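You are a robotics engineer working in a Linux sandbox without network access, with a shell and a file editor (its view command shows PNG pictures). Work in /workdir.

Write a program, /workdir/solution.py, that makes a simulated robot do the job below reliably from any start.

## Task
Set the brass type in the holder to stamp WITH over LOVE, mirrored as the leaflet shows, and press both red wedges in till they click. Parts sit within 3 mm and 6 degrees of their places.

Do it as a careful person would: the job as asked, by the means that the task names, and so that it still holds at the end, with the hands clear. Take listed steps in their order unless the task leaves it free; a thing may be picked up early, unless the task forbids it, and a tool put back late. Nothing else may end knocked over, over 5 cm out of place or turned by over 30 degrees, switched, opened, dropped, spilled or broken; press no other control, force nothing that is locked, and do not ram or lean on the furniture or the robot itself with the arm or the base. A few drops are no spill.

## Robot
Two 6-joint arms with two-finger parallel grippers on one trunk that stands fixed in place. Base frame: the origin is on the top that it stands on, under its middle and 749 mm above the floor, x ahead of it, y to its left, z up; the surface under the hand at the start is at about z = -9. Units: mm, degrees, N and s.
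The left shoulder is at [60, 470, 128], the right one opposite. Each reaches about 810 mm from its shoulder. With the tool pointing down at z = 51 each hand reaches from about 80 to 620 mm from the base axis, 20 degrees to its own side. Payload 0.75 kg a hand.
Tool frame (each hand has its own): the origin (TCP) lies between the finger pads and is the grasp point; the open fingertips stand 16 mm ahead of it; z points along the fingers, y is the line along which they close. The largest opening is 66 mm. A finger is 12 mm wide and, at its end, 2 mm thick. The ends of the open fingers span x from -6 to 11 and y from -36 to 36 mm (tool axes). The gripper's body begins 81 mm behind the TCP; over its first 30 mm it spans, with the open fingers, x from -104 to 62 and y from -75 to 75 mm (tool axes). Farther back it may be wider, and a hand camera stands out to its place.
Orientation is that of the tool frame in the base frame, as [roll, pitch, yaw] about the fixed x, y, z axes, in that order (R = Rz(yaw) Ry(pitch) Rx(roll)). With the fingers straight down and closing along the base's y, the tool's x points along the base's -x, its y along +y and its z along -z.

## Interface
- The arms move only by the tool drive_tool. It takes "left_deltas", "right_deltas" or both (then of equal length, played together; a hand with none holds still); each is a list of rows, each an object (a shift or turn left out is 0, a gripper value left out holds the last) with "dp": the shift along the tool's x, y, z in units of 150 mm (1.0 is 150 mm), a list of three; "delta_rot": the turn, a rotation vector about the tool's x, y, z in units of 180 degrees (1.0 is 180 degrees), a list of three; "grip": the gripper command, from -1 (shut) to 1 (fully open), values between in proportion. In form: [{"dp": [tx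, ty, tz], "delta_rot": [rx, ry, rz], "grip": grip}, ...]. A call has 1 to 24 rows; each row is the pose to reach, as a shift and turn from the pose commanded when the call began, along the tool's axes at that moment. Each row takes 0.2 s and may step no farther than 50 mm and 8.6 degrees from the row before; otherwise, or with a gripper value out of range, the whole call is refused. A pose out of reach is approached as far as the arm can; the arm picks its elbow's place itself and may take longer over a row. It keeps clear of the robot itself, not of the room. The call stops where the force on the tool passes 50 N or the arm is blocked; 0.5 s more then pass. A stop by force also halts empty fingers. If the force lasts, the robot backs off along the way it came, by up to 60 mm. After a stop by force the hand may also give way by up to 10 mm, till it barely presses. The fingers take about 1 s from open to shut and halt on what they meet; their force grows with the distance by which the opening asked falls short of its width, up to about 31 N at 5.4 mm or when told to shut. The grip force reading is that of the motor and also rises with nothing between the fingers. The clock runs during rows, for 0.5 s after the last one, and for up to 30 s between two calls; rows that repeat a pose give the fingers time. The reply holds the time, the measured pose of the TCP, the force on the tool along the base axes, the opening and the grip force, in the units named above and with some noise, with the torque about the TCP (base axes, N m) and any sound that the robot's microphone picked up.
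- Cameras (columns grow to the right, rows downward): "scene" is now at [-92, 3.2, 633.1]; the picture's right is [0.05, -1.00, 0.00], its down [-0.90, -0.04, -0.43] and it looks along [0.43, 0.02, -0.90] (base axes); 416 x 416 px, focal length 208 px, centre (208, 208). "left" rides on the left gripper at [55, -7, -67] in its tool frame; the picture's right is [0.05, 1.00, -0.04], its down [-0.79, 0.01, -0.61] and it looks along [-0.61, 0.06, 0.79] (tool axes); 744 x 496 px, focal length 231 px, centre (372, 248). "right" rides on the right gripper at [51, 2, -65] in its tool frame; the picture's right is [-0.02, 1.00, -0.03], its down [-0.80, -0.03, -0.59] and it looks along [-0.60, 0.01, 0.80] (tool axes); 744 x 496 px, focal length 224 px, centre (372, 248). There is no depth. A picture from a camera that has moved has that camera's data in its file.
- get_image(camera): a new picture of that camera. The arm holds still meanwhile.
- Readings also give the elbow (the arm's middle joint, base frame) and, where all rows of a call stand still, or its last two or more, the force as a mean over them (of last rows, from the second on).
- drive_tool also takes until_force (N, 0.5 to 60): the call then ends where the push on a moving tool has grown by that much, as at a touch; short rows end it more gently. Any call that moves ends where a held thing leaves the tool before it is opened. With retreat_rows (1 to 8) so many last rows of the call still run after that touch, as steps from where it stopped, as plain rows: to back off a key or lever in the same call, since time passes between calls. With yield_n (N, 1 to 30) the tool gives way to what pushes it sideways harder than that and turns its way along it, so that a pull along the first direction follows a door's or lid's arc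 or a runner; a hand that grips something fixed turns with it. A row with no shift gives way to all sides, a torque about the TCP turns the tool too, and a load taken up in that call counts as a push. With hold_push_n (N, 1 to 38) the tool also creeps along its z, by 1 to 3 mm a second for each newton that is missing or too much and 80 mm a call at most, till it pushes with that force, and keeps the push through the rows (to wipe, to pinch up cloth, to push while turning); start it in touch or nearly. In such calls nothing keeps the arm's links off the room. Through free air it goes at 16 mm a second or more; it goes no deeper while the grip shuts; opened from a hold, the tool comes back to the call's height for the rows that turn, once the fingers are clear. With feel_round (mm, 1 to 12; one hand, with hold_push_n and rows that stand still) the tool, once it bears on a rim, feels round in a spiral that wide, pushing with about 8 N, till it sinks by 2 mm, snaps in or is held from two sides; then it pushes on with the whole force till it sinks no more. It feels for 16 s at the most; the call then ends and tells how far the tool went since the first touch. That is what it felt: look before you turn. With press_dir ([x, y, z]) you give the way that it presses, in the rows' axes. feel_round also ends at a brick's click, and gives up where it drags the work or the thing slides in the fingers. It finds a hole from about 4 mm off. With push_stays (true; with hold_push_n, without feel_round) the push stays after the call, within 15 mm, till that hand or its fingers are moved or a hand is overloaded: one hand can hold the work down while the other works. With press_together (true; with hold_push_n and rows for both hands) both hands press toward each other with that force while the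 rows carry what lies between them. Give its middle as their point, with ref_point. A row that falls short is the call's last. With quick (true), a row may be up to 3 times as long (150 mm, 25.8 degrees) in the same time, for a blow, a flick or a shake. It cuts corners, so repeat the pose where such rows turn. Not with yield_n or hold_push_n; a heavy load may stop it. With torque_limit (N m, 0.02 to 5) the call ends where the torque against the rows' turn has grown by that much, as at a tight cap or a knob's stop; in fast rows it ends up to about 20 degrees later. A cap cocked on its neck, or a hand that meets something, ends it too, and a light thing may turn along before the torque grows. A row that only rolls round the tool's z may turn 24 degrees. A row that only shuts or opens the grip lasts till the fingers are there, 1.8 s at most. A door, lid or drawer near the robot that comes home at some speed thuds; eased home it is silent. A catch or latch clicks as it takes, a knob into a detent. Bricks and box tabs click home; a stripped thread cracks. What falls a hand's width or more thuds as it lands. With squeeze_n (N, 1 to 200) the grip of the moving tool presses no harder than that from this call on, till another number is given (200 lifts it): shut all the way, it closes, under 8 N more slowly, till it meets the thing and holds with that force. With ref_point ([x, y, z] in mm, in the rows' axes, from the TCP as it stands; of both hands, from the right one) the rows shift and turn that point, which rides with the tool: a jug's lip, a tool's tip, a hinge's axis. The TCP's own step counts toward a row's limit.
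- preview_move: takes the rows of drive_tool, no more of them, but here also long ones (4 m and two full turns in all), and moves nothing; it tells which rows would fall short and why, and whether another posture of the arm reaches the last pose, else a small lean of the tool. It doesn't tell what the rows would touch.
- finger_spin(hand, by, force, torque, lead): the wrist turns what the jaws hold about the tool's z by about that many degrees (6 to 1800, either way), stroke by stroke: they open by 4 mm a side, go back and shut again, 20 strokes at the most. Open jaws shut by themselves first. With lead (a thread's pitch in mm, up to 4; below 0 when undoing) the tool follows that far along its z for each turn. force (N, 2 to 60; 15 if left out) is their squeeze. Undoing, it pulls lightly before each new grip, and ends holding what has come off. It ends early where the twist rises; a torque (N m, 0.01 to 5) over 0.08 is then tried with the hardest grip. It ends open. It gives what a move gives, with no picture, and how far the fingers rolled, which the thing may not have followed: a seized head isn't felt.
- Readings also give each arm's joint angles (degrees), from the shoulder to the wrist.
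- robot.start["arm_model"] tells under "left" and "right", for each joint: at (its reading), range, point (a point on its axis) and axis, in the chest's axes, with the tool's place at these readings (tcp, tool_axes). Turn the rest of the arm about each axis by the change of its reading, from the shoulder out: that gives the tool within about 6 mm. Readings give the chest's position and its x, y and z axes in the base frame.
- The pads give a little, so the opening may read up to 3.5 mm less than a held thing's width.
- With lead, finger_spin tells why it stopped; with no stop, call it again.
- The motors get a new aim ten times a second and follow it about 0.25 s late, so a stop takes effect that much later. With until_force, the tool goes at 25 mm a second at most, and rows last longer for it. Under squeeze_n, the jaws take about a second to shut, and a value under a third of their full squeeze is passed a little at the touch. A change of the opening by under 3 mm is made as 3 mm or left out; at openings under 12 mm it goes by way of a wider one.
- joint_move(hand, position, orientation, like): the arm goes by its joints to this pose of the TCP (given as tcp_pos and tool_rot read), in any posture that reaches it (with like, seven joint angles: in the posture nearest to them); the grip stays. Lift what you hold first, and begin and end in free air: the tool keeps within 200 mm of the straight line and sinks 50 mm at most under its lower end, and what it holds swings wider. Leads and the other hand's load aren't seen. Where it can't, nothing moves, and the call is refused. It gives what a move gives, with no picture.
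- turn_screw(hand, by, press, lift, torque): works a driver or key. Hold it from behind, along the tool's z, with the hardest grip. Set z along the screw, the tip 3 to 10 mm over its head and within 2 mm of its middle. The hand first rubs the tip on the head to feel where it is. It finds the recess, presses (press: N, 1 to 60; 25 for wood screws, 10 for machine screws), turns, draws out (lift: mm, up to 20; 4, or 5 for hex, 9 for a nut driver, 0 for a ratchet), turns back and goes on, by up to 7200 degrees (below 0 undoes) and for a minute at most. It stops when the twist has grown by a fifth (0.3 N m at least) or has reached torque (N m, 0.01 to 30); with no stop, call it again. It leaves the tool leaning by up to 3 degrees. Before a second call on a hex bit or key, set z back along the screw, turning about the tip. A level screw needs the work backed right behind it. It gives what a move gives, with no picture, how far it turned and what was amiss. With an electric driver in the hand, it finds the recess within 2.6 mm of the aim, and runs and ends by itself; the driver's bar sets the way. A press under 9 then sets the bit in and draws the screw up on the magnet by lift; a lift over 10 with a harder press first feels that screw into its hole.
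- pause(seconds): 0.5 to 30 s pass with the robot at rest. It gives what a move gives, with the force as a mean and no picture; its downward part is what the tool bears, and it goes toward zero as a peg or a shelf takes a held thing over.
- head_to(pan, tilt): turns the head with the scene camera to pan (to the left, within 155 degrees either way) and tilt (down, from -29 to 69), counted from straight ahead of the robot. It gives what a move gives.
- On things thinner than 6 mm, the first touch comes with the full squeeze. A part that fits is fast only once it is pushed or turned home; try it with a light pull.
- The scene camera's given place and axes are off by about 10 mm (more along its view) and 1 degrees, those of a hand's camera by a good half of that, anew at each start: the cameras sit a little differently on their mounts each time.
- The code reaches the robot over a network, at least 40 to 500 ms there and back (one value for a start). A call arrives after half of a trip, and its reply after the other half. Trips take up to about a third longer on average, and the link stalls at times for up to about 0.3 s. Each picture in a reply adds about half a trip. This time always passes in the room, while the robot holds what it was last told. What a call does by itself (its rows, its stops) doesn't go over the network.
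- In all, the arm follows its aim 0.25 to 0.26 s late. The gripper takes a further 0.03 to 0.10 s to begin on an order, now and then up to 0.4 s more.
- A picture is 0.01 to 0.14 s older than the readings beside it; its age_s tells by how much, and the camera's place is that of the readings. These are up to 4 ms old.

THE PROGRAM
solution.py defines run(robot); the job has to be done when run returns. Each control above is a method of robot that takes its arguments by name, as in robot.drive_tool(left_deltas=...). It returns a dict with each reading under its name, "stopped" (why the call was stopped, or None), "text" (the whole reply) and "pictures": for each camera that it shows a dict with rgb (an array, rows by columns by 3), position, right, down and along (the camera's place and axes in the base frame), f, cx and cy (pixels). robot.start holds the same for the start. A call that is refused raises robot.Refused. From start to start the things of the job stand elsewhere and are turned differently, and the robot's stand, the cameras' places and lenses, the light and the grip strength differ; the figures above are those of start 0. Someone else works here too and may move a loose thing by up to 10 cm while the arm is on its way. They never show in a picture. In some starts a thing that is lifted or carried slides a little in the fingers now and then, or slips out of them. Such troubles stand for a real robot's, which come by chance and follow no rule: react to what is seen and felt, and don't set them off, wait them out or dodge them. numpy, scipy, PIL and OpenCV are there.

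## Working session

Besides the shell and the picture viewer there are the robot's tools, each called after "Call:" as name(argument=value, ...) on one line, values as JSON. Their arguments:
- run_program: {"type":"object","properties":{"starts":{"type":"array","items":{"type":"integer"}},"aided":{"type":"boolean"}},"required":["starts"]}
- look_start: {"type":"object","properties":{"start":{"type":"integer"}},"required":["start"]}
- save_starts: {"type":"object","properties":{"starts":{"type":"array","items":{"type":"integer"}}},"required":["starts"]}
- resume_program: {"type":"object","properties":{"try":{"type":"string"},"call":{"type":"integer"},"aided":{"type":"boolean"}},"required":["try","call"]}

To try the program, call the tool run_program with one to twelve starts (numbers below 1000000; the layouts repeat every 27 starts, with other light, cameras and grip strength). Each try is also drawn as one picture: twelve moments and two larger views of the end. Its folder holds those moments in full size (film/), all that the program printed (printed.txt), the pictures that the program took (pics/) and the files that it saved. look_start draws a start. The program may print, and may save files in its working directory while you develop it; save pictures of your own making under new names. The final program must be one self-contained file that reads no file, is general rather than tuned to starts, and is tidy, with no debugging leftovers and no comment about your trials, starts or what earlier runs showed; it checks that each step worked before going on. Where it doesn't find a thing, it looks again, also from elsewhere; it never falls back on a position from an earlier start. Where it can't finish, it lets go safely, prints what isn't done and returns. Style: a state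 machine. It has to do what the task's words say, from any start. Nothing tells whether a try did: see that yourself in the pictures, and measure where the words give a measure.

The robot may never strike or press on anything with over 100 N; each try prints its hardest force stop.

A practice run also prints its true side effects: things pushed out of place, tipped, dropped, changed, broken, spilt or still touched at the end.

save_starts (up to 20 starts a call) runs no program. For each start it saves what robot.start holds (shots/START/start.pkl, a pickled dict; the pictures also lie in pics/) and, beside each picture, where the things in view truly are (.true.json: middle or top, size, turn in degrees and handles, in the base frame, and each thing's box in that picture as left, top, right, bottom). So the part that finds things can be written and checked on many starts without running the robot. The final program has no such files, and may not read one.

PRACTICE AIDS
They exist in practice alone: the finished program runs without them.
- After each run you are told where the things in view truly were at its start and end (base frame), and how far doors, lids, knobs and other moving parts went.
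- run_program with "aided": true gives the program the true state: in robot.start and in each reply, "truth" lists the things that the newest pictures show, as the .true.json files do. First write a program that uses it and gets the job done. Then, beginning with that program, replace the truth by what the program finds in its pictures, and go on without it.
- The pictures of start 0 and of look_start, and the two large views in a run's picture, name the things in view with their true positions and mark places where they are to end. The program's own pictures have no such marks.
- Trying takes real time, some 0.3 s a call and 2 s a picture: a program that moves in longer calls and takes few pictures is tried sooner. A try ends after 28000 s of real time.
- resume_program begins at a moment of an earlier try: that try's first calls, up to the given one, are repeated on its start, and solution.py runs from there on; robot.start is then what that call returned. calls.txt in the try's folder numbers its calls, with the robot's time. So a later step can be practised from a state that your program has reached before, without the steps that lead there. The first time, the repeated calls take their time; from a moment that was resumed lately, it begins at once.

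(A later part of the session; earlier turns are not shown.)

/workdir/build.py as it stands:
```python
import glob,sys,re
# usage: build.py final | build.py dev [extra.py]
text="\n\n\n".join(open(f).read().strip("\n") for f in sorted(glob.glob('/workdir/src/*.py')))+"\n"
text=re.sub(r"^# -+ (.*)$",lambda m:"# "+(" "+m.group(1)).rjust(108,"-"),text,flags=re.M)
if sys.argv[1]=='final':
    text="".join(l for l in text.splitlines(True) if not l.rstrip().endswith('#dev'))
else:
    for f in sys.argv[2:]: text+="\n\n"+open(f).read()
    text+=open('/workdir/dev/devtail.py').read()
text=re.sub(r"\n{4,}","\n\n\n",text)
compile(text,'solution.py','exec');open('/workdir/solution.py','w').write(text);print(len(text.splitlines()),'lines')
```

Call:
run_program(starts=[200,201,202,203,204,205,206,207,208])

```text
start 200: the program ran to its end; ended at 627 s after 332 calls; force stops 0; side effects: none; picture: runs/039_start200/film.png
truly, at the start (base frame, mm): letter w type middle [376.0, 338.0, 7.0], turned 39.0 degrees; letter i type middle [313.0, -225.0, 7.0], turned 4.0 degrees; letter t type middle [352.0, 417.0, 7.0], turned 69.0 degrees; letter h type middle [230.0, -140.0, 7.0], turned 2.0 degrees; letter l type middle [288.0, 265.0, 7.0], turned 127.0 degrees; letter o type middle [252.0, 409.0, 7.0], turned -72.0 degrees; letter v type middle [235.0, -256.0, 7.0], turned 168.0 degrees; letter e type middle [240.0, -194.0, 7.0], turned -108.0 degrees; locking wedge middle [501.0, 127.0, -1.0], turned 73.0 degrees; locking wedge middle [315.0, -285.0, 6.0], turned -65.0 degrees; letter f type middle [323.0, -131.0, 6.0], turned -92.0 degrees; wooden type tray middle [275.0, -202.0, -5.0], turned -92.0 degrees; type setting leaflet middle [626.0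, -11.0, 130.0], turned -96.0 degrees; letter a type middle [279.0, 336.0, 7.0], turned -76.0 degrees; letter n type middle [384.0, 289.0, 7.0], turned -76.0 degrees; wooden type tray middle [323.0, 348.0, -5.0], turned -76.0 degrees
truly, at the end (base frame, mm): letter w type middle [386.0, -4.0, 15.0], turned -96.0 degrees; letter i type middle [389.0, 18.0, 15.0], turned -96.0 degrees; letter t type middle [391.0, 35.0, 15.0], turned -96.0 degrees; letter h type middle [393.0, 58.0, 15.0], turned -96.0 degrees; letter l type middle [335.0, -4.0, 15.0], turned -96.0 degrees; letter o type middle [337.0, 18.0, 15.0], turned -96.0 degrees; letter v type middle [340.0, 43.0, 15.0], turned -96.0 degrees; letter e type middle [343.0, 66.0, 15.0], turned -96.0 degrees; locking wedge middle [345.0, 85.0, 14.0], turned 83.0 degrees; locking wedge middle [396.0, 80.0, 14.0], turned 83.0 degrees; letter a type middle [279.0, 336.0, 7.0], turned -76.0 degrees; wooden type tray middle [323.0, 348.0, -5.0], turned -76.0 degrees; letter n type middle [384.0, 289.0, 7.0], turned -76.0 degrees; wooden type tray middle [275.0, -201.0, -5.0], turned -92.0 degrees; letter f type middle [323.0, -131.0, 6.0], turned -92.0 degrees; framed proof middle [620.0, -403.0, 37.0], turned -84.0 degrees

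start 201: the program ran to its end; ended at 827 s after 417 calls; force stops 0; side effects: none; picture: runs/039_start201/film.png
truly, at the start (base frame, mm): letter w type middle [327.0, 328.0, 11.0], turned -69.0 degrees; letter i type middle [364.0, -249.0, 11.0], turned -164.0 degrees; letter t type middle [378.0, -320.0, 11.0], turned -78.0 degrees; letter h type middle [223.0, 411.0, 11.0], turned 156.0 degrees; letter l type middle [337.0, 420.0, 11.0], turned 23.0 degrees; letter o type middle [329.0, -329.0, 11.0], turned -113.0 degrees; letter v type middle [295.0, -179.0, 11.0], turned 102.0 degrees; letter e type middle [258.0, 273.0, 11.0], turned -80.0 degrees; locking wedge middle [156.0, 24.0, 2.0], turned -9.0 degrees; locking wedge middle [286.0, -257.0, 10.0], turned -105.0 degrees; letter n type middle [321.0, 272.0, 11.0], turned -88.0 degrees; glue bottle middle [207.0, 154.0, 80.0], turned 67.0 degrees; letter f type middle [372.0, -159.0, 10.0], turned -84.0 degrees; wooden type tray middle [276.0, 349.0, -1.0], turned -88.0 degrees; letter a type middle [235.0, 347.0, 11.0], turned -88.0 degrees; wooden type tray middle [338.0, -241.0, -1.0], turned -84.0 degrees
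truly, at the end (base frame, mm): letter w type middle [381.0, 14.0, 17.0], turned -84.0 degrees; letter i type middle [379.0, 34.0, 17.0], turned -84.0 degrees; letter t type middle [377.0, 50.0, 17.0], turned -84.0 degrees; letter h type middle [375.0, 71.0, 17.0], turned 96.0 degrees; letter l type middle [336.0, 4.0, 17.0], turned -84.0 degrees; letter o type middle [333.0, 24.0, 17.0], turned 96.0 degrees; letter v type middle [330.0, 47.0, 17.0], turned -84.0 degrees; letter e type middle [328.0, 68.0, 17.0], turned -84.0 degrees; locking wedge middle [327.0, 85.0, 16.0], turned -84.0 degrees; locking wedge middle [373.0, 90.0, 16.0], turned -84.0 degrees; letter a type middle [235.0, 347.0, 11.0], turned -88.0 degrees; wooden type tray middle [276.0, 349.0, -1.0], turned -88.0 degrees; letter n type middle [321.0, 272.0, 11.0], turned -88.0 degrees; wooden type tray middle [338.0, -241.0, -1.0], turned -84.0 degrees; glue bottle middle [207.0, 154.0, 80.0], turned 67.0 degrees; letter f type middle [371.0, -156.0, 10.0], turned -90.0 degrees
INSERT: the right arm was stopped: stopped in row 10 (right hand): the held thing left the tool; the commanded pose is now the measured one

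start 202: the program ran to its end; ended at 801 s after 375 calls; force stops 0; side effects: none; picture: runs/039_start202/film.png
truly, at the start (base frame, mm): letter w type middle [297.0, 279.0, 14.0], turned -144.0 degrees; letter i type middle [106.0, -225.0, 14.0], turned -41.0 degrees; letter t type middle [190.0, 278.0, 14.0], turned -10.0 degrees; letter h type middle [219.0, 400.0, 14.0], turned 128.0 degrees; letter l type middle [309.0, 345.0, 14.0], turned -125.0 degrees; letter o type middle [43.0, -171.0, 14.0], turned -51.0 degrees; letter v type middle [77.0, -308.0, 14.0], turned 163.0 degrees; letter e type middle [40.0, -228.0, 14.0], turned -54.0 degrees; locking wedge middle [328.0, 42.0, 5.0], turned -49.0 degrees; locking wedge middle [160.0, -282.0, 13.0], turned -110.0 degrees; type setting leaflet middle [482.0, 61.0, 123.0], turned -91.0 degrees; letter f type middle [122.0, -146.0, 12.0], turned -81.0 degrees; letter n type middle [283.0, 235.0, 14.0], turned -103.0 degrees; letter a type middle [214.0, 324.0, 12.0], turned -103.0 degrees; wooden type tray middle [257.0, 314.0, 1.0], turned -103.0 degrees; glue remover bottle middle [457.0, 495.0, 109.0], turned -31.0 degrees
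truly, at the end (base frame, mm): letter w type middle [241.0, 26.0, 21.0], turned -91.0 degrees; letter i type middle [241.0, 49.0, 21.0], turned 89.0 degrees; letter t type middle [241.0, 66.0, 21.0], turned -91.0 degrees; letter h type middle [242.0, 88.0, 21.0], turned 89.0 degrees; letter l type middle [189.0, 21.0, 21.0], turned -91.0 degrees; letter o type middle [190.0, 43.0, 21.0], turned -91.0 degrees; letter v type middle [191.0, 69.0, 21.0], turned -91.0 degrees; letter e type middle [191.0, 91.0, 21.0], turned -91.0 degrees; locking wedge middle [191.0, 111.0, 21.0], turned 89.0 degrees; locking wedge middle [242.0, 110.0, 21.0], turned 90.0 degrees; glue remover bottle middle [457.0, 495.0, 109.0], turned -31.0 degrees; letter a type middle [214.0, 324.0, 12.0], turned -103.0 degrees; wooden type tray middle [257.0, 314.0, 1.0], turned -103.0 degrees; framed proof middle [435.0, -310.0, 44.0], turned -106.0 degrees; letter n type middle [283.0, 235.0, 14.0], turned -103.0 degrees; wooden type tray middle [90.0, -223.0, 1.0], turned -81.0 degrees

start 203: the program ran to its end; ended at 790 s after 387 calls; force stops 0; side effects: none; picture: runs/039_start203/film.png
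truly, at the start (base frame, mm): letter w type middle [340.0, 358.0, 14.0], turned -16.0 degrees; letter i type middle [344.0, -267.0, 14.0], turned -177.0 degrees; letter t type middle [303.0, 401.0, 14.0], turned -157.0 degrees; letter h type middle [294.0, -329.0, 14.0], turned -116.0 degrees; letter l type middle [273.0, -288.0, 14.0], turned -69.0 degrees; letter o type middle [263.0, -179.0, 14.0], turned 174.0 degrees; letter v type middle [227.0, 379.0, 14.0], turned 145.0 degrees; letter e type middle [278.0, 235.0, 14.0], turned -166.0 degrees; locking wedge middle [376.0, 25.0, 6.0], turned -83.0 degrees; locking wedge middle [380.0, -304.0, 13.0], turned -150.0 degrees; glue bottle middle [405.0, 560.0, 84.0], turned 78.0 degrees; glue remover bottle middle [515.0, 457.0, 110.0], turned -101.0 degrees; letter a type middle [262.0, 318.0, 14.0], turned -76.0 degrees; wooden type tray middle [303.0, 328.0, 2.0], turned -76.0 degrees; letter n type middle [362.0, 264.0, 15.0], turned -76.0 degrees; wooden type tray middle [315.0, -262.0, 2.0], turned -72.0 degrees
truly, at the end (base frame, mm): letter w type middle [325.0, 14.0, 22.0], turned -87.0 degrees; letter i type middle [324.0, 35.0, 22.0], turned 93.0 degrees; letter t type middle [324.0, 52.0, 22.0], turned -87.0 degrees; letter h type middle [322.0, 73.0, 22.0], turned 93.0 degrees; letter l type middle [277.0, 7.0, 22.0], turned -87.0 degrees; letter o type middle [276.0, 27.0, 22.0], turned -87.0 degrees; letter v type middle [276.0, 52.0, 22.0], turned -87.0 degrees; letter e type middle [275.0, 73.0, 22.0], turned -87.0 degrees; locking wedge middle [273.0, 92.0, 21.0], turned -87.0 degrees; locking wedge middle [322.0, 94.0, 21.0], turned 94.0 degrees; glue bottle middle [405.0, 560.0,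 84.0], turned 78.0 degrees; letter a type middle [262.0, 318.0, 14.0], turned -76.0 degrees; glue remover bottle middle [515.0, 457.0, 110.0], turned -101.0 degrees; wooden type tray middle [303.0, 328.0, 2.0], turned -76.0 degrees; letter n type middle [362.0, 264.0, 15.0], turned -76.0 degrees; wooden type tray middle [315.0, -262.0, 2.0], turned -72.0 degrees
PICK: the fingers didn't close on the wedge

start 204: the program ran to its end; ended at 641 s after 331 calls; force stops 0; side effects: none; picture: runs/039_start204/film.png
truly, at the start (base frame, mm): letter w type middle [335.0, 303.0, 10.0], turned -154.0 degrees; letter i type middle [378.0, -285.0, 10.0], turned 148.0 degrees; letter t type middle [283.0, -191.0, 10.0], turned -24.0 degrees; letter h type middle [262.0, 365.0, 10.0], turned 134.0 degrees; letter l type middle [324.0, 346.0, 10.0], turned -51.0 degrees; letter o type middle [260.0, 205.0, 10.0], turned -160.0 degrees; letter v type middle [290.0, -364.0, 10.0], turned 170.0 degrees; letter e type middle [299.0, -282.0, 10.0], turned -162.0 degrees; locking wedge middle [364.0, 17.0, 1.0], turned -157.0 degrees; locking wedge middle [367.0, -366.0, 9.0], turned 99.0 degrees; letter n type middle [325.0, 214.0, 11.0], turned -95.0 degrees; letter f type middle [367.0, -206.0, 11.0], turned -88.0 degrees; glue bottle middle [150.0, -220.0, 80.0], turned -131.0 degrees; wooden type tray middle [326.0, -281.0, -1.0], turned -88.0 degrees; wooden type tray middle [288.0, 291.0, -1.0], turned -95.0 degrees; letter a type middle [244.0, 294.0, 11.0], turned -95.0 degrees
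truly, at the end (base frame, mm): letter w type middle [316.0, -16.0, 16.0], turned -91.0 degrees; letter i type middle [316.0, 4.0, 16.0], turned 89.0 degrees; letter t type middle [316.0, 19.0, 16.0], turned -91.0 degrees; letter h type middle [317.0, 40.0, 16.0], turned 89.0 degrees; letter l type middle [270.0, -20.0, 16.0], turned -91.0 degrees; letter o type middle [271.0, 0.0, 16.0], turned 89.0 degrees; letter v type middle [271.0, 22.0, 16.0], turned -91.0 degrees; letter e type middle [271.0, 43.0, 16.0], turned -91.0 degrees; locking wedge middle [272.0, 60.0, 15.0], turned 89.0 degrees; locking wedge middle [317.0, 59.0, 15.0], turned -91.0 degrees; letter a type middle [244.0, 294.0, 11.0], turned -95.0 degrees; wooden type tray middle [288.0, 291.0, -1.0], turned -95.0 degrees; wooden type tray middle [327.0, -281.0, -1.0], turned -88.0 degrees; glue bottle middle [150.0, -220.0, 80.0], turned -131.0 degrees; letter n type middle [325.0, 214.0, 11.0], turned -95.0 degrees; framed proof middle [517.0, -329.0, 44.0], turned -91.0 degrees

start 205: the program ran to its end; ended at 743 s after 350 calls; force stops 0; side effects: none; picture: runs/039_start205/film.png
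truly, at the start (base frame, mm): letter w type middle [345.0, 324.0, 10.0], turned 50.0 degrees; letter i type middle [321.0, -229.0, 10.0], turned 166.0 degrees; letter t type middle [234.0, 404.0, 10.0], turned 119.0 degrees; letter h type middle [217.0, -324.0, 10.0], turned -102.0 degrees; letter l type middle [350.0, 423.0, 10.0], turned 43.0 degrees; letter o type middle [253.0, 278.0, 10.0], turned 175.0 degrees; letter v type middle [211.0, -141.0, 10.0], turned 124.0 degrees; letter e type middle [229.0, -198.0, 10.0], turned -175.0 degrees; locking wedge middle [121.0, 71.0, 1.0], turned 177.0 degrees; locking wedge middle [330.0, -282.0, 10.0], turned 39.0 degrees; letter a type middle [244.0, 341.0, 11.0], turned -84.0 degrees; wooden type tray middle [290.0, 346.0, -2.0], turned -84.0 degrees; letter n type middle [346.0, 271.0, 9.0], turned -84.0 degrees; glue remover bottle middle [524.0, 478.0, 105.0], turned -22.0 degrees; wooden type tray middle [268.0, -222.0, -2.0], turned -85.0 degrees; framed proof middle [609.0, -210.0, 45.0], turned -147.0 degrees
truly, at the end (base frame, mm): letter w type middle [315.0, 31.0, 18.0], turned -84.0 degrees; letter i type middle [312.0, 53.0, 18.0], turned 96.0 degrees; letter t type middle [311.0, 70.0, 18.0], turned -84.0 degrees; letter h type middle [308.0, 92.0, 18.0], turned 96.0 degrees; letter l type middle [266.0, 20.0, 18.0], turned -84.0 degrees; letter o type middle [263.0, 42.0, 18.0], turned 96.0 degrees; letter v type middle [260.0, 67.0, 18.0], turned -84.0 degrees; letter e type middle [258.0, 89.0, 18.0], turned -84.0 degrees; locking wedge middle [306.0, 113.0, 17.0], turned 95.0 degrees; locking wedge middle [256.0, 108.0, 17.0], turned -84.0 degrees; letter a type middle [244.0, 341.0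, 11.0], turned -84.0 degrees; wooden type tray middle [290.0, 346.0, -2.0], turned -84.0 degrees; glue remover bottle middle [524.0, 478.0, 105.0], turned -22.0 degrees; letter n type middle [346.0, 271.0, 9.0], turned -84.0 degrees; wooden type tray middle [268.0, -222.0, -2.0], turned -85.0 degrees; letter f type middle [308.0, -138.0, 10.0], turned -85.0 degrees
PICK: the wedge is no longer where it was

start 206: the program ran to its end; ended at 635 s after 310 calls; force stops 0; side effects: none; picture: runs/039_start206/film.png
truly, at the start (base frame, mm): letter w type middle [295.0, 269.0, 13.0], turned 167.0 degrees; letter i type middle [325.0, -278.0, 13.0], turned -81.0 degrees; letter t type middle [163.0, 212.0, 13.0], turned 123.0 degrees; letter h type middle [254.0, -231.0, 13.0], turned -11.0 degrees; letter l type middle [250.0, -287.0, 13.0], turned 102.0 degrees; letter o type middle [209.0, 377.0, 13.0], turned -154.0 degrees; letter v type middle [239.0, -348.0, 13.0], turned 154.0 degrees; letter e type middle [306.0, -375.0, 13.0], turned 134.0 degrees; locking wedge middle [442.0, 202.0, 4.0], turned -21.0 degrees; locking wedge middle [320.0, 340.0, 12.0], turned -32.0 degrees; letter f type middle [340.0, -222.0, 12.0], turned -94.0 degrees; letter n type middle [265.0, 207.0, 12.0], turned -107.0 degrees; wooden type tray middle [289.0, -292.0, 0.0], turned -94.0 degrees; wooden type tray middle [242.0, 290.0, 0.0], turned -107.0 degrees; letter a type middle [198.0, 303.0, 12.0], turned -107.0 degrees; type setting leaflet middle [607.0, -12.0, 136.0], turned -91.0 degrees
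truly, at the end (base frame, mm): letter w type middle [363.0, -49.0, 21.0], turned -91.0 degrees; letter i type middle [363.0, -27.0, 21.0], turned -91.0 degrees; letter t type middle [364.0, -9.0, 21.0], turned -91.0 degrees; letter h type middle [364.0, 14.0, 21.0], turned -91.0 degrees; letter l type middle [311.0, -54.0, 21.0], turned -91.0 degrees; letter o type middle [312.0, -31.0, 21.0], turned -91.0 degrees; letter v type middle [312.0, -6.0, 21.0], turned -92.0 degrees; letter e type middle [312.0, 17.0, 21.0], turned -92.0 degrees; locking wedge middle [313.0, 37.0, 20.0], turned 89.0 degrees; locking wedge middle [364.0, 36.0, 20.0], turned -91.0 degrees; glue bottle middle [389.0, 525.0, 82.0], turned -10.0 degrees; letter a type middle [198.0, 303.0, 12.0], turned -107.0 degrees; wooden type tray middle [289.0, -292.0, 0.0], turned -94.0 degrees; wooden type tray middle [242.0, 290.0, 0.0], turned -107.0 degrees; letter f type middle [340.0, -222.0, 12.0], turned -94.0 degrees; letter n type middle [265.0, 207.0, 12.0], turned -107.0 degrees

start 207: the program ran to its end; ended at 933 s after 429 calls; force stops 0; side effects: none; picture: runs/039_start207/film.png
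truly, at the start (base frame, mm): letter w type middle [315.0, 341.0, 15.0], turned 107.0 degrees; letter i type middle [291.0, -251.0, 15.0], turned 164.0 degrees; letter t type middle [208.0, -140.0, 15.0], turned -95.0 degrees; letter h type middle [267.0, 384.0, 15.0], turned 67.0 degrees; letter l type middle [223.0, -206.0, 15.0], turned -137.0 degrees; letter o type middle [255.0, 277.0, 15.0], turned 142.0 degrees; letter v type middle [199.0, -306.0, 15.0], turned -156.0 degrees; letter e type middle [343.0, 389.0, 15.0], turned -113.0 degrees; locking wedge middle [225.0, 150.0, 6.0], turned -12.0 degrees; locking wedge middle [306.0, -291.0, 14.0], turned -61.0 degrees; glue bottle middle [438.0, -197.0, 84.0], turned 47.0 degrees; letter f type middle [292.0, -154.0, 14.0], turned -90.0 degrees; wooden type tray middle [249.0, -226.0, 2.0], turned -90.0 degrees; type setting leaflet middle [532.0, 134.0, 136.0], turned -92.0 degrees; letter n type middle [323.0, 256.0, 15.0], turned -100.0 degrees; glue bottle middle [464.0, -359.0, 84.0], turned 51.0 degrees
truly, at the end (base frame, mm): letter w type middle [329.0, 9.0, 22.0], turned -89.0 degrees; letter i type middle [328.0, 31.0, 22.0], turned 91.0 degrees; letter t type middle [328.0, 48.0, 22.0], turned -89.0 degrees; letter h type middle [328.0, 70.0, 22.0], turned 91.0 degrees; letter l type middle [278.0, 3.0, 22.0], turned -89.0 degrees; letter o type middle [279.0, 25.0, 22.0], turned 91.0 degrees; letter v type middle [278.0, 50.0, 22.0], turned -89.0 degrees; letter e type middle [278.0, 72.0, 22.0], turned -89.0 degrees; locking wedge middle [278.0, 91.0, 22.0], turned 90.0 degrees; locking wedge middle [328.0, 92.0, 22.0], turned -89.0 degrees; glue bottle middle [464.0, -359.0, 84.0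], turned 51.0 degrees; letter a type middle [251.0, 341.0, 15.0], turned -100.0 degrees; wooden type tray middle [293.0, 334.0, 2.0], turned -100.0 degrees; letter n type middle [323.0, 256.0, 15.0], turned -100.0 degrees; glue bottle middle [438.0, -197.0, 84.0], turned 47.0 degrees; wooden type tray middle [249.0, -226.0, 2.0], turned -90.0 degrees
PICK: the wedge is no longer where it was

start 208: the program ran to its end; ended at 773 s after 389 calls; force stops 0; side effects: none; picture: runs/039_start208/film.png
truly, at the start (base frame, mm): letter w type middle [355.0, 316.0, 11.0], turned 5.0 degrees; letter i type middle [282.0, -187.0, 11.0], turned -117.0 degrees; letter t type middle [267.0, 231.0, 11.0], turned 66.0 degrees; letter h type middle [261.0, 382.0, 11.0], turned 132.0 degrees; letter l type middle [261.0, -267.0, 11.0], turned -15.0 degrees; letter o type middle [136.0, -229.0, 11.0], turned -170.0 degrees; letter v type middle [239.0, -74.0, 11.0], turned 49.0 degrees; letter e type middle [190.0, -131.0, 11.0], turned -146.0 degrees; locking wedge middle [489.0, 273.0, 2.0], turned -116.0 degrees; locking wedge middle [353.0, 391.0, 10.0], turned -120.0 degrees; letter f type middle [310.0, -135.0, 11.0], turned -117.0 degrees; wooden type tray middle [234.0, -177.0, -1.0], turned -117.0 degrees; glue remover bottle middle [525.0, 434.0, 107.0], turned 16.0 degrees; letter n type middle [363.0, 225.0, 12.0], turned -93.0 degrees; wooden type tray middle [319.0, 300.0, -1.0], turned -93.0 degrees; letter a type middle [271.0, 303.0, 12.0], turned -93.0 degrees
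truly, at the end (base frame, mm): letter w type middle [381.0, -8.0, 18.0], turned -97.0 degrees; letter i type middle [383.0, 12.0, 18.0], turned 83.0 degrees; letter t type middle [385.0, 28.0, 18.0], turned -97.0 degrees; letter h type middle [387.0, 49.0, 18.0], turned 83.0 degrees; letter l type middle [333.0, -8.0, 18.0], turned -97.0 degrees; letter o type middle [335.0, 12.0, 18.0], turned 83.0 degrees; letter v type middle [338.0, 36.0, 18.0], turned -97.0 degrees; letter e type middle [341.0, 56.0, 18.0], turned -97.0 degrees; locking wedge middle [343.0, 74.0, 17.0], turned 83.0 degrees; locking wedge middle [390.0, 69.0, 17.0], turned -96.0 degrees; glue bottle middle [413.0, 539.0, 81.0], turned -118.0 degrees; letter a type middle [271.0, 303.0, 12.0], turned -93.0 degrees; glue remover bottle middle [525.0, 434.0, 107.0], turned 16.0 degrees; wooden type tray middle [319.0, 300.0, -1.0], turned -93.0 degrees; letter n type middle [363.0, 225.0, 12.0], turned -93.0 degrees; framed proof middle [553.0, -371.0, 46.0], turned -77.0 degrees
```

View /workdir/runs/039_start207/film.png

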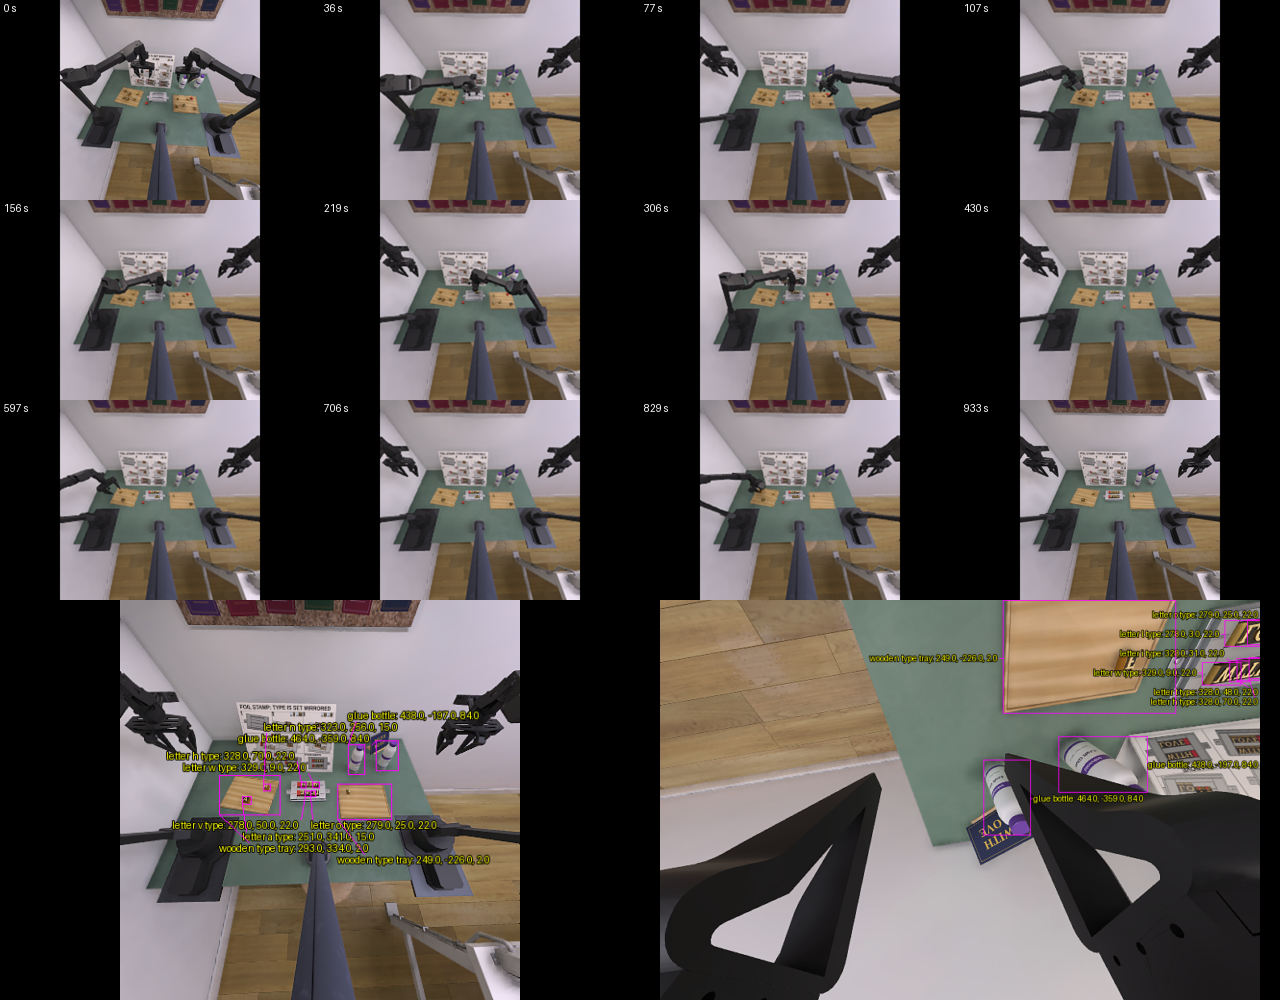

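```bash
cd /workdir && cp solution.py /tmp/solution_039.py; ls runs/039_start207; head -5 runs/039_start207/calls.txt | cut -c1-250; cat runs/039_start207/printed.txt | tail -5 | cut -c1-200; for r in 038_start56 037_start51; do grep -n -B9 -A12 "wedge is no longer" runs/$r/notes.txt | grep "found wedge\|track\|plan\|SETB\|examined" | cut -c1-170; echo; done; grep -h "SETBACK" runs/03[145]*/notes.txt | sed 's/^\[[^]]*\] //' | cut -c1-60 | sort | uniq -c | sort -rn | head -20
```

```text
calls.txt
film
film.png
pics
printed.txt
solution.py
1 0.8 s joint_move
2 5.5 s drive_tool
3 6.4 s joint_move
4 11.0 s drive_tool
5 12.3 s head_to
PICK: the wedge is no longer where it was
452-[339 p116 665s] found wedge 0.885 [306.14 71.74 26.47] 15.1 [-0.02 -0.08 1. ] 95.5
454-[339 p116 665s] plan wedge left costs 0.00855 0.00397 0 grasp z [ 0. 0. -1.] to [308.48 69.71 12.24] [0. 0. 1.]
456-[342 p117 674s] track 0.912 [ 2.26 -0.25 -5.76 0.45 0.75 -0.19] ground 13.3
457-[344 p118 676s] track 0.842 [ 0.2 -0.9 -2.61 -0.75 0.38 -0.39] ground 10.9
458-[346 p119 679s] track 0.616 [ 0.17 -0.57 -1.15 -0.11 0.76 -0.42] ground 9.71
459:[346 p119 679s] SETBACK the wedge is no longer where it was
471-[349 p120 684s] found wedge 0.882 [308.9 71.53 23.11] 12.1 [ 0.01 -0.06 1. ] 94.7
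509-[368 p126 719s] found wedge 0.895 [307.42 69.2 22.1 ] 11 [0.04 0.02 1. ] 96.1
511-[368 p126 719s] plan wedge left costs 0.102 0.565 0 grasp z [ 0.34 -0. -0.94] to [308.48 69.71 12.24] [0. 0. 1.]
513-[370 p127 725s] track 0.71 [ 0.4 0.19 1.96 -0.24 0.17 -0.7 ] ground 11.1
514-[372 p128 728s] track 0.734 [ 0.32 -0.3 -1.14 -0.55 -0.5 0.46] ground 10
515-[374 p129 730s] track 0.537 [ 0.35 0.17 -0.18 0.06 -1.37 0.04] ground 10.1
516:[374 p129 730s] SETBACK the wedge is no longer where it was
527-[377 p130 738s] found wedge 0.79 [308.64 70.32 21.4 ] 10.3 [-0.01 -0.04 1. ] 96.8

210-[161 p57 310s] found wedge 0.957 [ 361.97 -276.14 12.78] 1.53 [-0. -0.01 1. ] 93.3
212-[161 p57 310s] plan wedge right costs 0.0699 4.29 0 grasp z [-0.26 0. -0.97] to [309.19 108.95 11.82] [0. 0. 1.]
215-[164 p58 321s] track 0 [ 0. 0. 0. 0. -0. -0.] ground 1.34
216:[164 p58 321s] SETBACK the wedge is no longer where it was
221-[167 p59 325s] found wedge 0.983 [ 350.9 -213.54 12.67] 1.28 [ 0. -0.02 1. ] 92.4
224-[178 p64 350s] examined 5

      5 SETBACK the fingers didn't get round the I
      3 SETBACK the fingers didn't close on the I
      2 SETBACK the right arm was stopped: stopped in row 5 (right h
      2 SETBACK the left hand has no clear path
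      1 SETBACK the wedge is no longer where it was
      1 SETBACK the right arm was stopped: stopped in row 7 (right h
      1 SETBACK the right arm was stopped: stopped in row 6 (right h
      1 SETBACK the right arm was stopped: stopped in row 11 (right 
      1 SETBACK the left arm was stopped: stopped in row 8 (left han
      1 SETBACK the fingers didn't get round the L
      1 SETBACK the T is no longer where it was
      1 SETBACK the L doesn't sit in its place
      1 SETBACK the I doesn't sit in its place
      1 SETBACK minor: shift at release [0.71 0.03 1.96]
      1 SETBACK minor: shift at release [0.03 0.1 2.1 ]
      1 SETBACK minor: shift at release [-4.06 -0.19 0.21]
      1 SETBACK minor: shift at release [-3.69 -0.86 -0.31]
      1 SETBACK minor: shift at release [-3.44 0.19 0.05]
      1 SETBACK minor: shift at release [-3.3 -2.3 1.07]
      1 SETBACK minor: shift at release [-2.47 0.08 -0.32]
```

```bash
cd /workdir && python3 build.py dev
```

```text
2237 lines
```

Call:
run_program(starts=[203,205,207], aided=true)

```text
start 203: the program ran to its end; ended at 875 s after 424 calls; force stops 0; side effects: none; picture: runs/040_start203/film.png
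truly, at the start (base frame, mm): letter w type middle [340.0, 358.0, 14.0], turned -16.0 degrees; letter i type middle [344.0, -267.0, 14.0], turned -177.0 degrees; letter t type middle [303.0, 401.0, 14.0], turned -157.0 degrees; letter h type middle [294.0, -329.0, 14.0], turned -116.0 degrees; letter l type middle [273.0, -288.0, 14.0], turned -69.0 degrees; letter o type middle [263.0, -179.0, 14.0], turned 174.0 degrees; letter v type middle [227.0, 379.0, 14.0], turned 145.0 degrees; letter e type middle [278.0, 235.0, 14.0], turned -166.0 degrees; locking wedge middle [376.0, 25.0, 6.0], turned -83.0 degrees; locking wedge middle [380.0, -304.0, 13.0], turned -150.0 degrees; glue bottle middle [405.0, 560.0, 84.0], turned 78.0 degrees; glue remover bottle middle [515.0, 457.0, 110.0], turned -101.0 degrees; letter a type middle [262.0, 318.0, 14.0], turned -76.0 degrees; wooden type tray middle [303.0, 328.0, 2.0], turned -76.0 degrees; letter n type middle [362.0, 264.0, 15.0], turned -76.0 degrees; wooden type tray middle [315.0, -262.0, 2.0], turned -72.0 degrees
truly, at the end (base frame, mm): letter w type middle [325.0, 14.0, 22.0], turned -87.0 degrees; letter i type middle [325.0, 35.0, 22.0], turned 93.0 degrees; letter t type middle [324.0, 52.0, 22.0], turned -87.0 degrees; letter h type middle [323.0, 73.0, 22.0], turned 92.0 degrees; letter l type middle [277.0, 7.0, 22.0], turned -87.0 degrees; letter o type middle [276.0, 27.0, 22.0], turned -87.0 degrees; letter v type middle [276.0, 52.0, 22.0], turned -87.0 degrees; letter e type middle [275.0, 74.0, 22.0], turned -87.0 degrees; locking wedge middle [273.0, 92.0, 21.0], turned -87.0 degrees; locking wedge middle [322.0, 94.0, 21.0], turned 93.0 degrees; glue bottle middle [405.0, 560.0,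 84.0], turned 78.0 degrees; letter a type middle [262.0, 318.0, 14.0], turned -76.0 degrees; glue remover bottle middle [515.0, 457.0, 110.0], turned -101.0 degrees; wooden type tray middle [303.0, 328.0, 2.0], turned -76.0 degrees; letter n type middle [362.0, 264.0, 15.0], turned -76.0 degrees; wooden type tray middle [315.0, -262.0, 2.0], turned -72.0 degrees
PICK: the fingers didn't close on the wedge
PICK: the fingers didn't close on the wedge
[424 p144 875s] cpu 62.1

start 205: the program ran to its end; ended at 737 s after 351 calls; force stops 0; side effects: none; picture: runs/040_start205/film.png
truly, at the start (base frame, mm): letter w type middle [345.0, 324.0, 10.0], turned 50.0 degrees; letter i type middle [321.0, -229.0, 10.0], turned 166.0 degrees; letter t type middle [234.0, 404.0, 10.0], turned 119.0 degrees; letter h type middle [217.0, -324.0, 10.0], turned -102.0 degrees; letter l type middle [350.0, 423.0, 10.0], turned 43.0 degrees; letter o type middle [253.0, 278.0, 10.0], turned 175.0 degrees; letter v type middle [211.0, -141.0, 10.0], turned 124.0 degrees; letter e type middle [229.0, -198.0, 10.0], turned -175.0 degrees; locking wedge middle [121.0, 71.0, 1.0], turned 177.0 degrees; locking wedge middle [330.0, -282.0, 10.0], turned 39.0 degrees; letter a type middle [244.0, 341.0, 11.0], turned -84.0 degrees; wooden type tray middle [290.0, 346.0, -2.0], turned -84.0 degrees; letter n type middle [346.0, 271.0, 9.0], turned -84.0 degrees; glue remover bottle middle [524.0, 478.0, 105.0], turned -22.0 degrees; wooden type tray middle [268.0, -222.0, -2.0], turned -85.0 degrees; framed proof middle [609.0, -210.0, 45.0], turned -147.0 degrees
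truly, at the end (base frame, mm): letter w type middle [315.0, 31.0, 18.0], turned -84.0 degrees; letter i type middle [312.0, 53.0, 18.0], turned 96.0 degrees; letter t type middle [310.0, 70.0, 18.0], turned -84.0 degrees; letter h type middle [308.0, 92.0, 18.0], turned 96.0 degrees; letter l type middle [265.0, 20.0, 18.0], turned -84.0 degrees; letter o type middle [263.0, 42.0, 18.0], turned -84.0 degrees; letter v type middle [260.0, 67.0, 18.0], turned -84.0 degrees; letter e type middle [258.0, 89.0, 18.0], turned -84.0 degrees; locking wedge middle [256.0, 108.0, 17.0], turned 97.0 degrees; locking wedge middle [306.0, 113.0, 17.0], turned -82.0 degrees; letter a type middle [244.0, 341.0, 11.0], turned -84.0 degrees; wooden type tray middle [290.0, 346.0, -2.0], turned -84.0 degrees; glue remover bottle middle [524.0, 478.0, 105.0], turned -22.0 degrees; letter n type middle [346.0, 271.0, 9.0], turned -84.0 degrees; wooden type tray middle [268.0, -222.0, -2.0], turned -85.0 degrees; letter f type middle [308.0, -139.0, 10.0], turned -85.0 degrees
PICK: the left arm was stopped: stopped in row 8 (left hand): the held thing left the tool; the commanded pose is now the measured one
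[351 p120 736s] cpu 34.7

start 207: the program ran to its end; ended at 874 s after 408 calls; force stops 0; side effects: none; picture: runs/040_start207/film.png
truly, at the start (base frame, mm): letter w type middle [315.0, 341.0, 15.0], turned 107.0 degrees; letter i type middle [291.0, -251.0, 15.0], turned 164.0 degrees; letter t type middle [208.0, -140.0, 15.0], turned -95.0 degrees; letter h type middle [267.0, 384.0, 15.0], turned 67.0 degrees; letter l type middle [223.0, -206.0, 15.0], turned -137.0 degrees; letter o type middle [255.0, 277.0, 15.0], turned 142.0 degrees; letter v type middle [199.0, -306.0, 15.0], turned -156.0 degrees; letter e type middle [343.0, 389.0, 15.0], turned -113.0 degrees; locking wedge middle [225.0, 150.0, 6.0], turned -12.0 degrees; locking wedge middle [306.0, -291.0, 14.0], turned -61.0 degrees; glue bottle middle [438.0, -197.0, 84.0], turned 47.0 degrees; letter f type middle [292.0, -154.0, 14.0], turned -90.0 degrees; wooden type tray middle [249.0, -226.0, 2.0], turned -90.0 degrees; type setting leaflet middle [532.0, 134.0, 136.0], turned -92.0 degrees; letter n type middle [323.0, 256.0, 15.0], turned -100.0 degrees; glue bottle middle [464.0, -359.0, 84.0], turned 51.0 degrees
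truly, at the end (base frame, mm): letter w type middle [329.0, 9.0, 22.0], turned -89.0 degrees; letter i type middle [328.0, 31.0, 22.0], turned 91.0 degrees; letter t type middle [328.0, 48.0, 22.0], turned -89.0 degrees; letter h type middle [328.0, 70.0, 22.0], turned -89.0 degrees; letter l type middle [278.0, 3.0, 22.0], turned -89.0 degrees; letter o type middle [278.0, 25.0, 22.0], turned 91.0 degrees; letter v type middle [279.0, 50.0, 22.0], turned -89.0 degrees; letter e type middle [278.0, 73.0, 22.0], turned -89.0 degrees; locking wedge middle [278.0, 91.0, 22.0], turned 91.0 degrees; locking wedge middle [328.0, 92.0, 22.0], turned -89.0 degrees; glue bottle middle [464.0, -359.0, 84.0], turned 51.0 degrees; letter a type middle [251.0, 341.0, 15.0], turned -100.0 degrees; wooden type tray middle [293.0, 334.0, 2.0], turned -100.0 degrees; letter n type middle [323.0, 256.0, 15.0], turned -100.0 degrees; glue bottle middle [438.0, -197.0, 84.0], turned 47.0 degrees; wooden type tray middle [249.0, -226.0, 2.0], turned -90.0 degrees
[408 p141 874s] cpu 55.4
```

```bash
cd /workdir && python3 dev/verdict.py 040; for r in 203 205 207; do grep -n -B12 -A22 "SETBACK the" runs/040_start$r/notes.txt | grep "found wedge\|track\|plan\|SETB\|examined\|closed\|at grasp" | cut -c1-170; echo; done
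```

```text
040_start203 OK  [424 p144 875s] cpu 62.1 snaps 2 ['21.4', '27.1'] picks 14 search 1
     [87 p31 184s] SETBACK minor: shift at release [ 0.16 -1.71 -1.2 ]
     [165 p58 327s] SETBACK minor: shift at release [-0.01 -0.9 -1.43]
     [319 p112 639s] SETBACK the fingers didn't close on the wedge
     [345 p121 706s] SETBACK the fingers didn't close on the wedge
     [384 p133 797s] SETBACK minor: shift at release [ 0.73 -0.78 -1.13]
040_start205 OK  [351 p120 736s] cpu 34.7 snaps 2 ['19.3', '12.8'] picks 12 search 1
     [88 p32 198s] SETBACK minor: shift at release [ 0.41 -2.53 -1.66]
     [164 p59 348s] SETBACK minor: shift at release [-0.41 -0.79 -3.64]
     [214 p74 447s] SETBACK the left arm was stopped: stopped in row 8 (left hand): the held thing left the tool; the commanded pose is now the measured one
     [265 p92 550s] SETBACK minor: shift at release [-0.28 -1.04 1.25]
040_start207 OK  [408 p141 874s] cpu 55.4 snaps 2 ['14.9', '22.2'] picks 12 search 10
     [65 p22 162s] SETBACK minor: shift at release [ 0.91 -2.33 -0.62]
     [115 p40 255s] SETBACK minor: shift at release [ 1.53 -1.46 -0.49]
     [142 p49 308s] SETBACK minor: shift at release [ 1.04 -1.23 1.07]
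383-[297 p104 570s] found wedge 0.856 [377.88 20.51 7.2 ] -1.45 [-0.12 0.99 -0.03] -46.4
385-[309 p109 604s] examined 5 0.785 [378.36 20.51 5.53] [-0.12 0.99 -0.01]
387-[309 p109 604s] plan wedge right costs 2.12 2.02 6.44 grasp z [-0.97 0.26 0. ] to [277.14 -83.45 5.06] [-0.87 -0.5 0. ]
389-[314 p110 632s] track 0.824 [ 0.03 0.17 0.82 0.19 0.17 -0.22] ground -1.88
390-[316 p111 634s] track 0.81 [-0.19 -0.14 0.17 0.01 0.43 0.11] ground -1.61
391-[318 p112 636s] track 0.76 [ 0.35 0.03 -0. 0.43 1.55 -0.1 ] ground -1.73
392-[318 p112 636s] at grasp [ 1.45 -1.78 -1.31 0.05 1.8 -0.07] 31.1
393-[319 p112 639s] closed 0 21.7 25.5
394:[319 p112 639s] SETBACK the fingers didn't close on the wedge
405-[322 p113 644s] found wedge 0.819 [379.37 23.24 6.33] -2.15 [-0.08 1. 0.03] 75
409-[335 p118 674s] examined 5 0.813 [379.77 24.23 4.33] [-0.08 1. 0.03]
411-[335 p118 674s] plan wedge left costs 5.1 2.02 6.66 grasp z [-0.97 0.26 0. ] to [202.33 -39.48 5.06] [ 0.5 -0.87 0. ]
413-[340 p119 698s] track 0.855 [-0.09 0.03 2.4 -0.62 0.05 0.11] ground -1.8
414-[342 p120 701s] track 0.807 [ 0.22 -0.22 0.65 0.05 1.2 0.02] ground -1.07
415-[344 p121 703s] track 0.787 [-0.43 -0.05 -1.44 -0.04 -0.81 -0.03] ground -2.5
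416-[344 p121 703s] at grasp [ 0.88 0.75 -2.97 -0.3 -0.76 -0.11] 31.1
417-[345 p121 706s] closed 0 21.7 25.6
418:[345 p121 706s] SETBACK the fingers didn't close on the wedge
426-[348 p122 710s] found wedge 0.911 [379.03 24.99 7.49] -0.83 [-0.17 0.98 0. ] -174
428-[348 p122 710s] plan wedge right costs 7.83 1.62 6.44 grasp z [ 0.97 -0.26 -0. ] to [277.14 -83.45 5.06] [-0.87 -0.5 0. ]
430-[353 p123 732s] track 0.833 [ 0.42 0.16 1.21 -0.06 -0.22 0.07] ground -1.77
431-[355 p124 734s] track 0.822 [ 0.38 -0.2 0.25 0.29 0.56 -0.09] ground -1.62
432-[357 p125 736s] track 0.761 [-0.5 0.15 -1.3 -0.84 -1.73 -0.33] ground -2.94
433-[357 p125 736s] at grasp [ 0.97 0.04 -0.41 1.18 -1.67 -0.26] 31.1
434-[358 p125 738s] closed 20.6 21.7 32.9
440-[368 p128 761s] found wedge 0.896 [267.01 -88.56 5.32] -3.08 [-0.86 -0.51 0.03] 37.1

267-[206 p71 433s] plan O left costs 0.0116 0.00205 0 grasp z [ 0. 0. -1.] to [267.03 40.36 9.2 ] [0. 0. 1.]
269-[208 p72 438s] track 0.942 [ 0.04 -0.44 -0.35 -1.14 0.24 0.23] ground -1.4
270-[210 p73 440s] track 0.917 [-0.32 -0.15 0.02 -0.26 0.09 -0.11] ground -1.37
271-[212 p74 443s] track 0.873 [ 0.17 -0.19 0.47 0.09 -0.21 -0.07] ground -0.853
272-[212 p74 443s] at grasp [-0.46 0.02 -0.09 0.01 0.18 -0.1 ] 35.1
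273-[213 p74 445s] closed 25.5 26 26
275:[214 p74 447s] SETBACK the left arm was stopped: stopped in row 8 (left hand): the held thing left the tool; the commanded pose is now the measured one
290-[220 p76 458s] plan O left costs 0.11 0.00205 0 grasp z [ 0. 0. -1.] to [267.03 40.36 9.2 ] [0. 0. 1.]
292-[223 p77 469s] track 0.96 [-0.14 -0.46 0.2 0.04 0.18 -0.22] ground -1.05
293-[225 p78 471s] track 0.925 [-0.17 -0.13 0.22 -0.06 0.09 0. ] ground -0.822
294-[227 p79 474s] track 0.881 [ 0.13 0.1 -0.17 0.1 -0.14 -0.23] ground -1.01
295-[227 p79 474s] at grasp [-0.12 0.64 -0.99 -0.1 -0.05 0.04] 35.1
296-[228 p79 476s] closed 25.5 26 26.3
```

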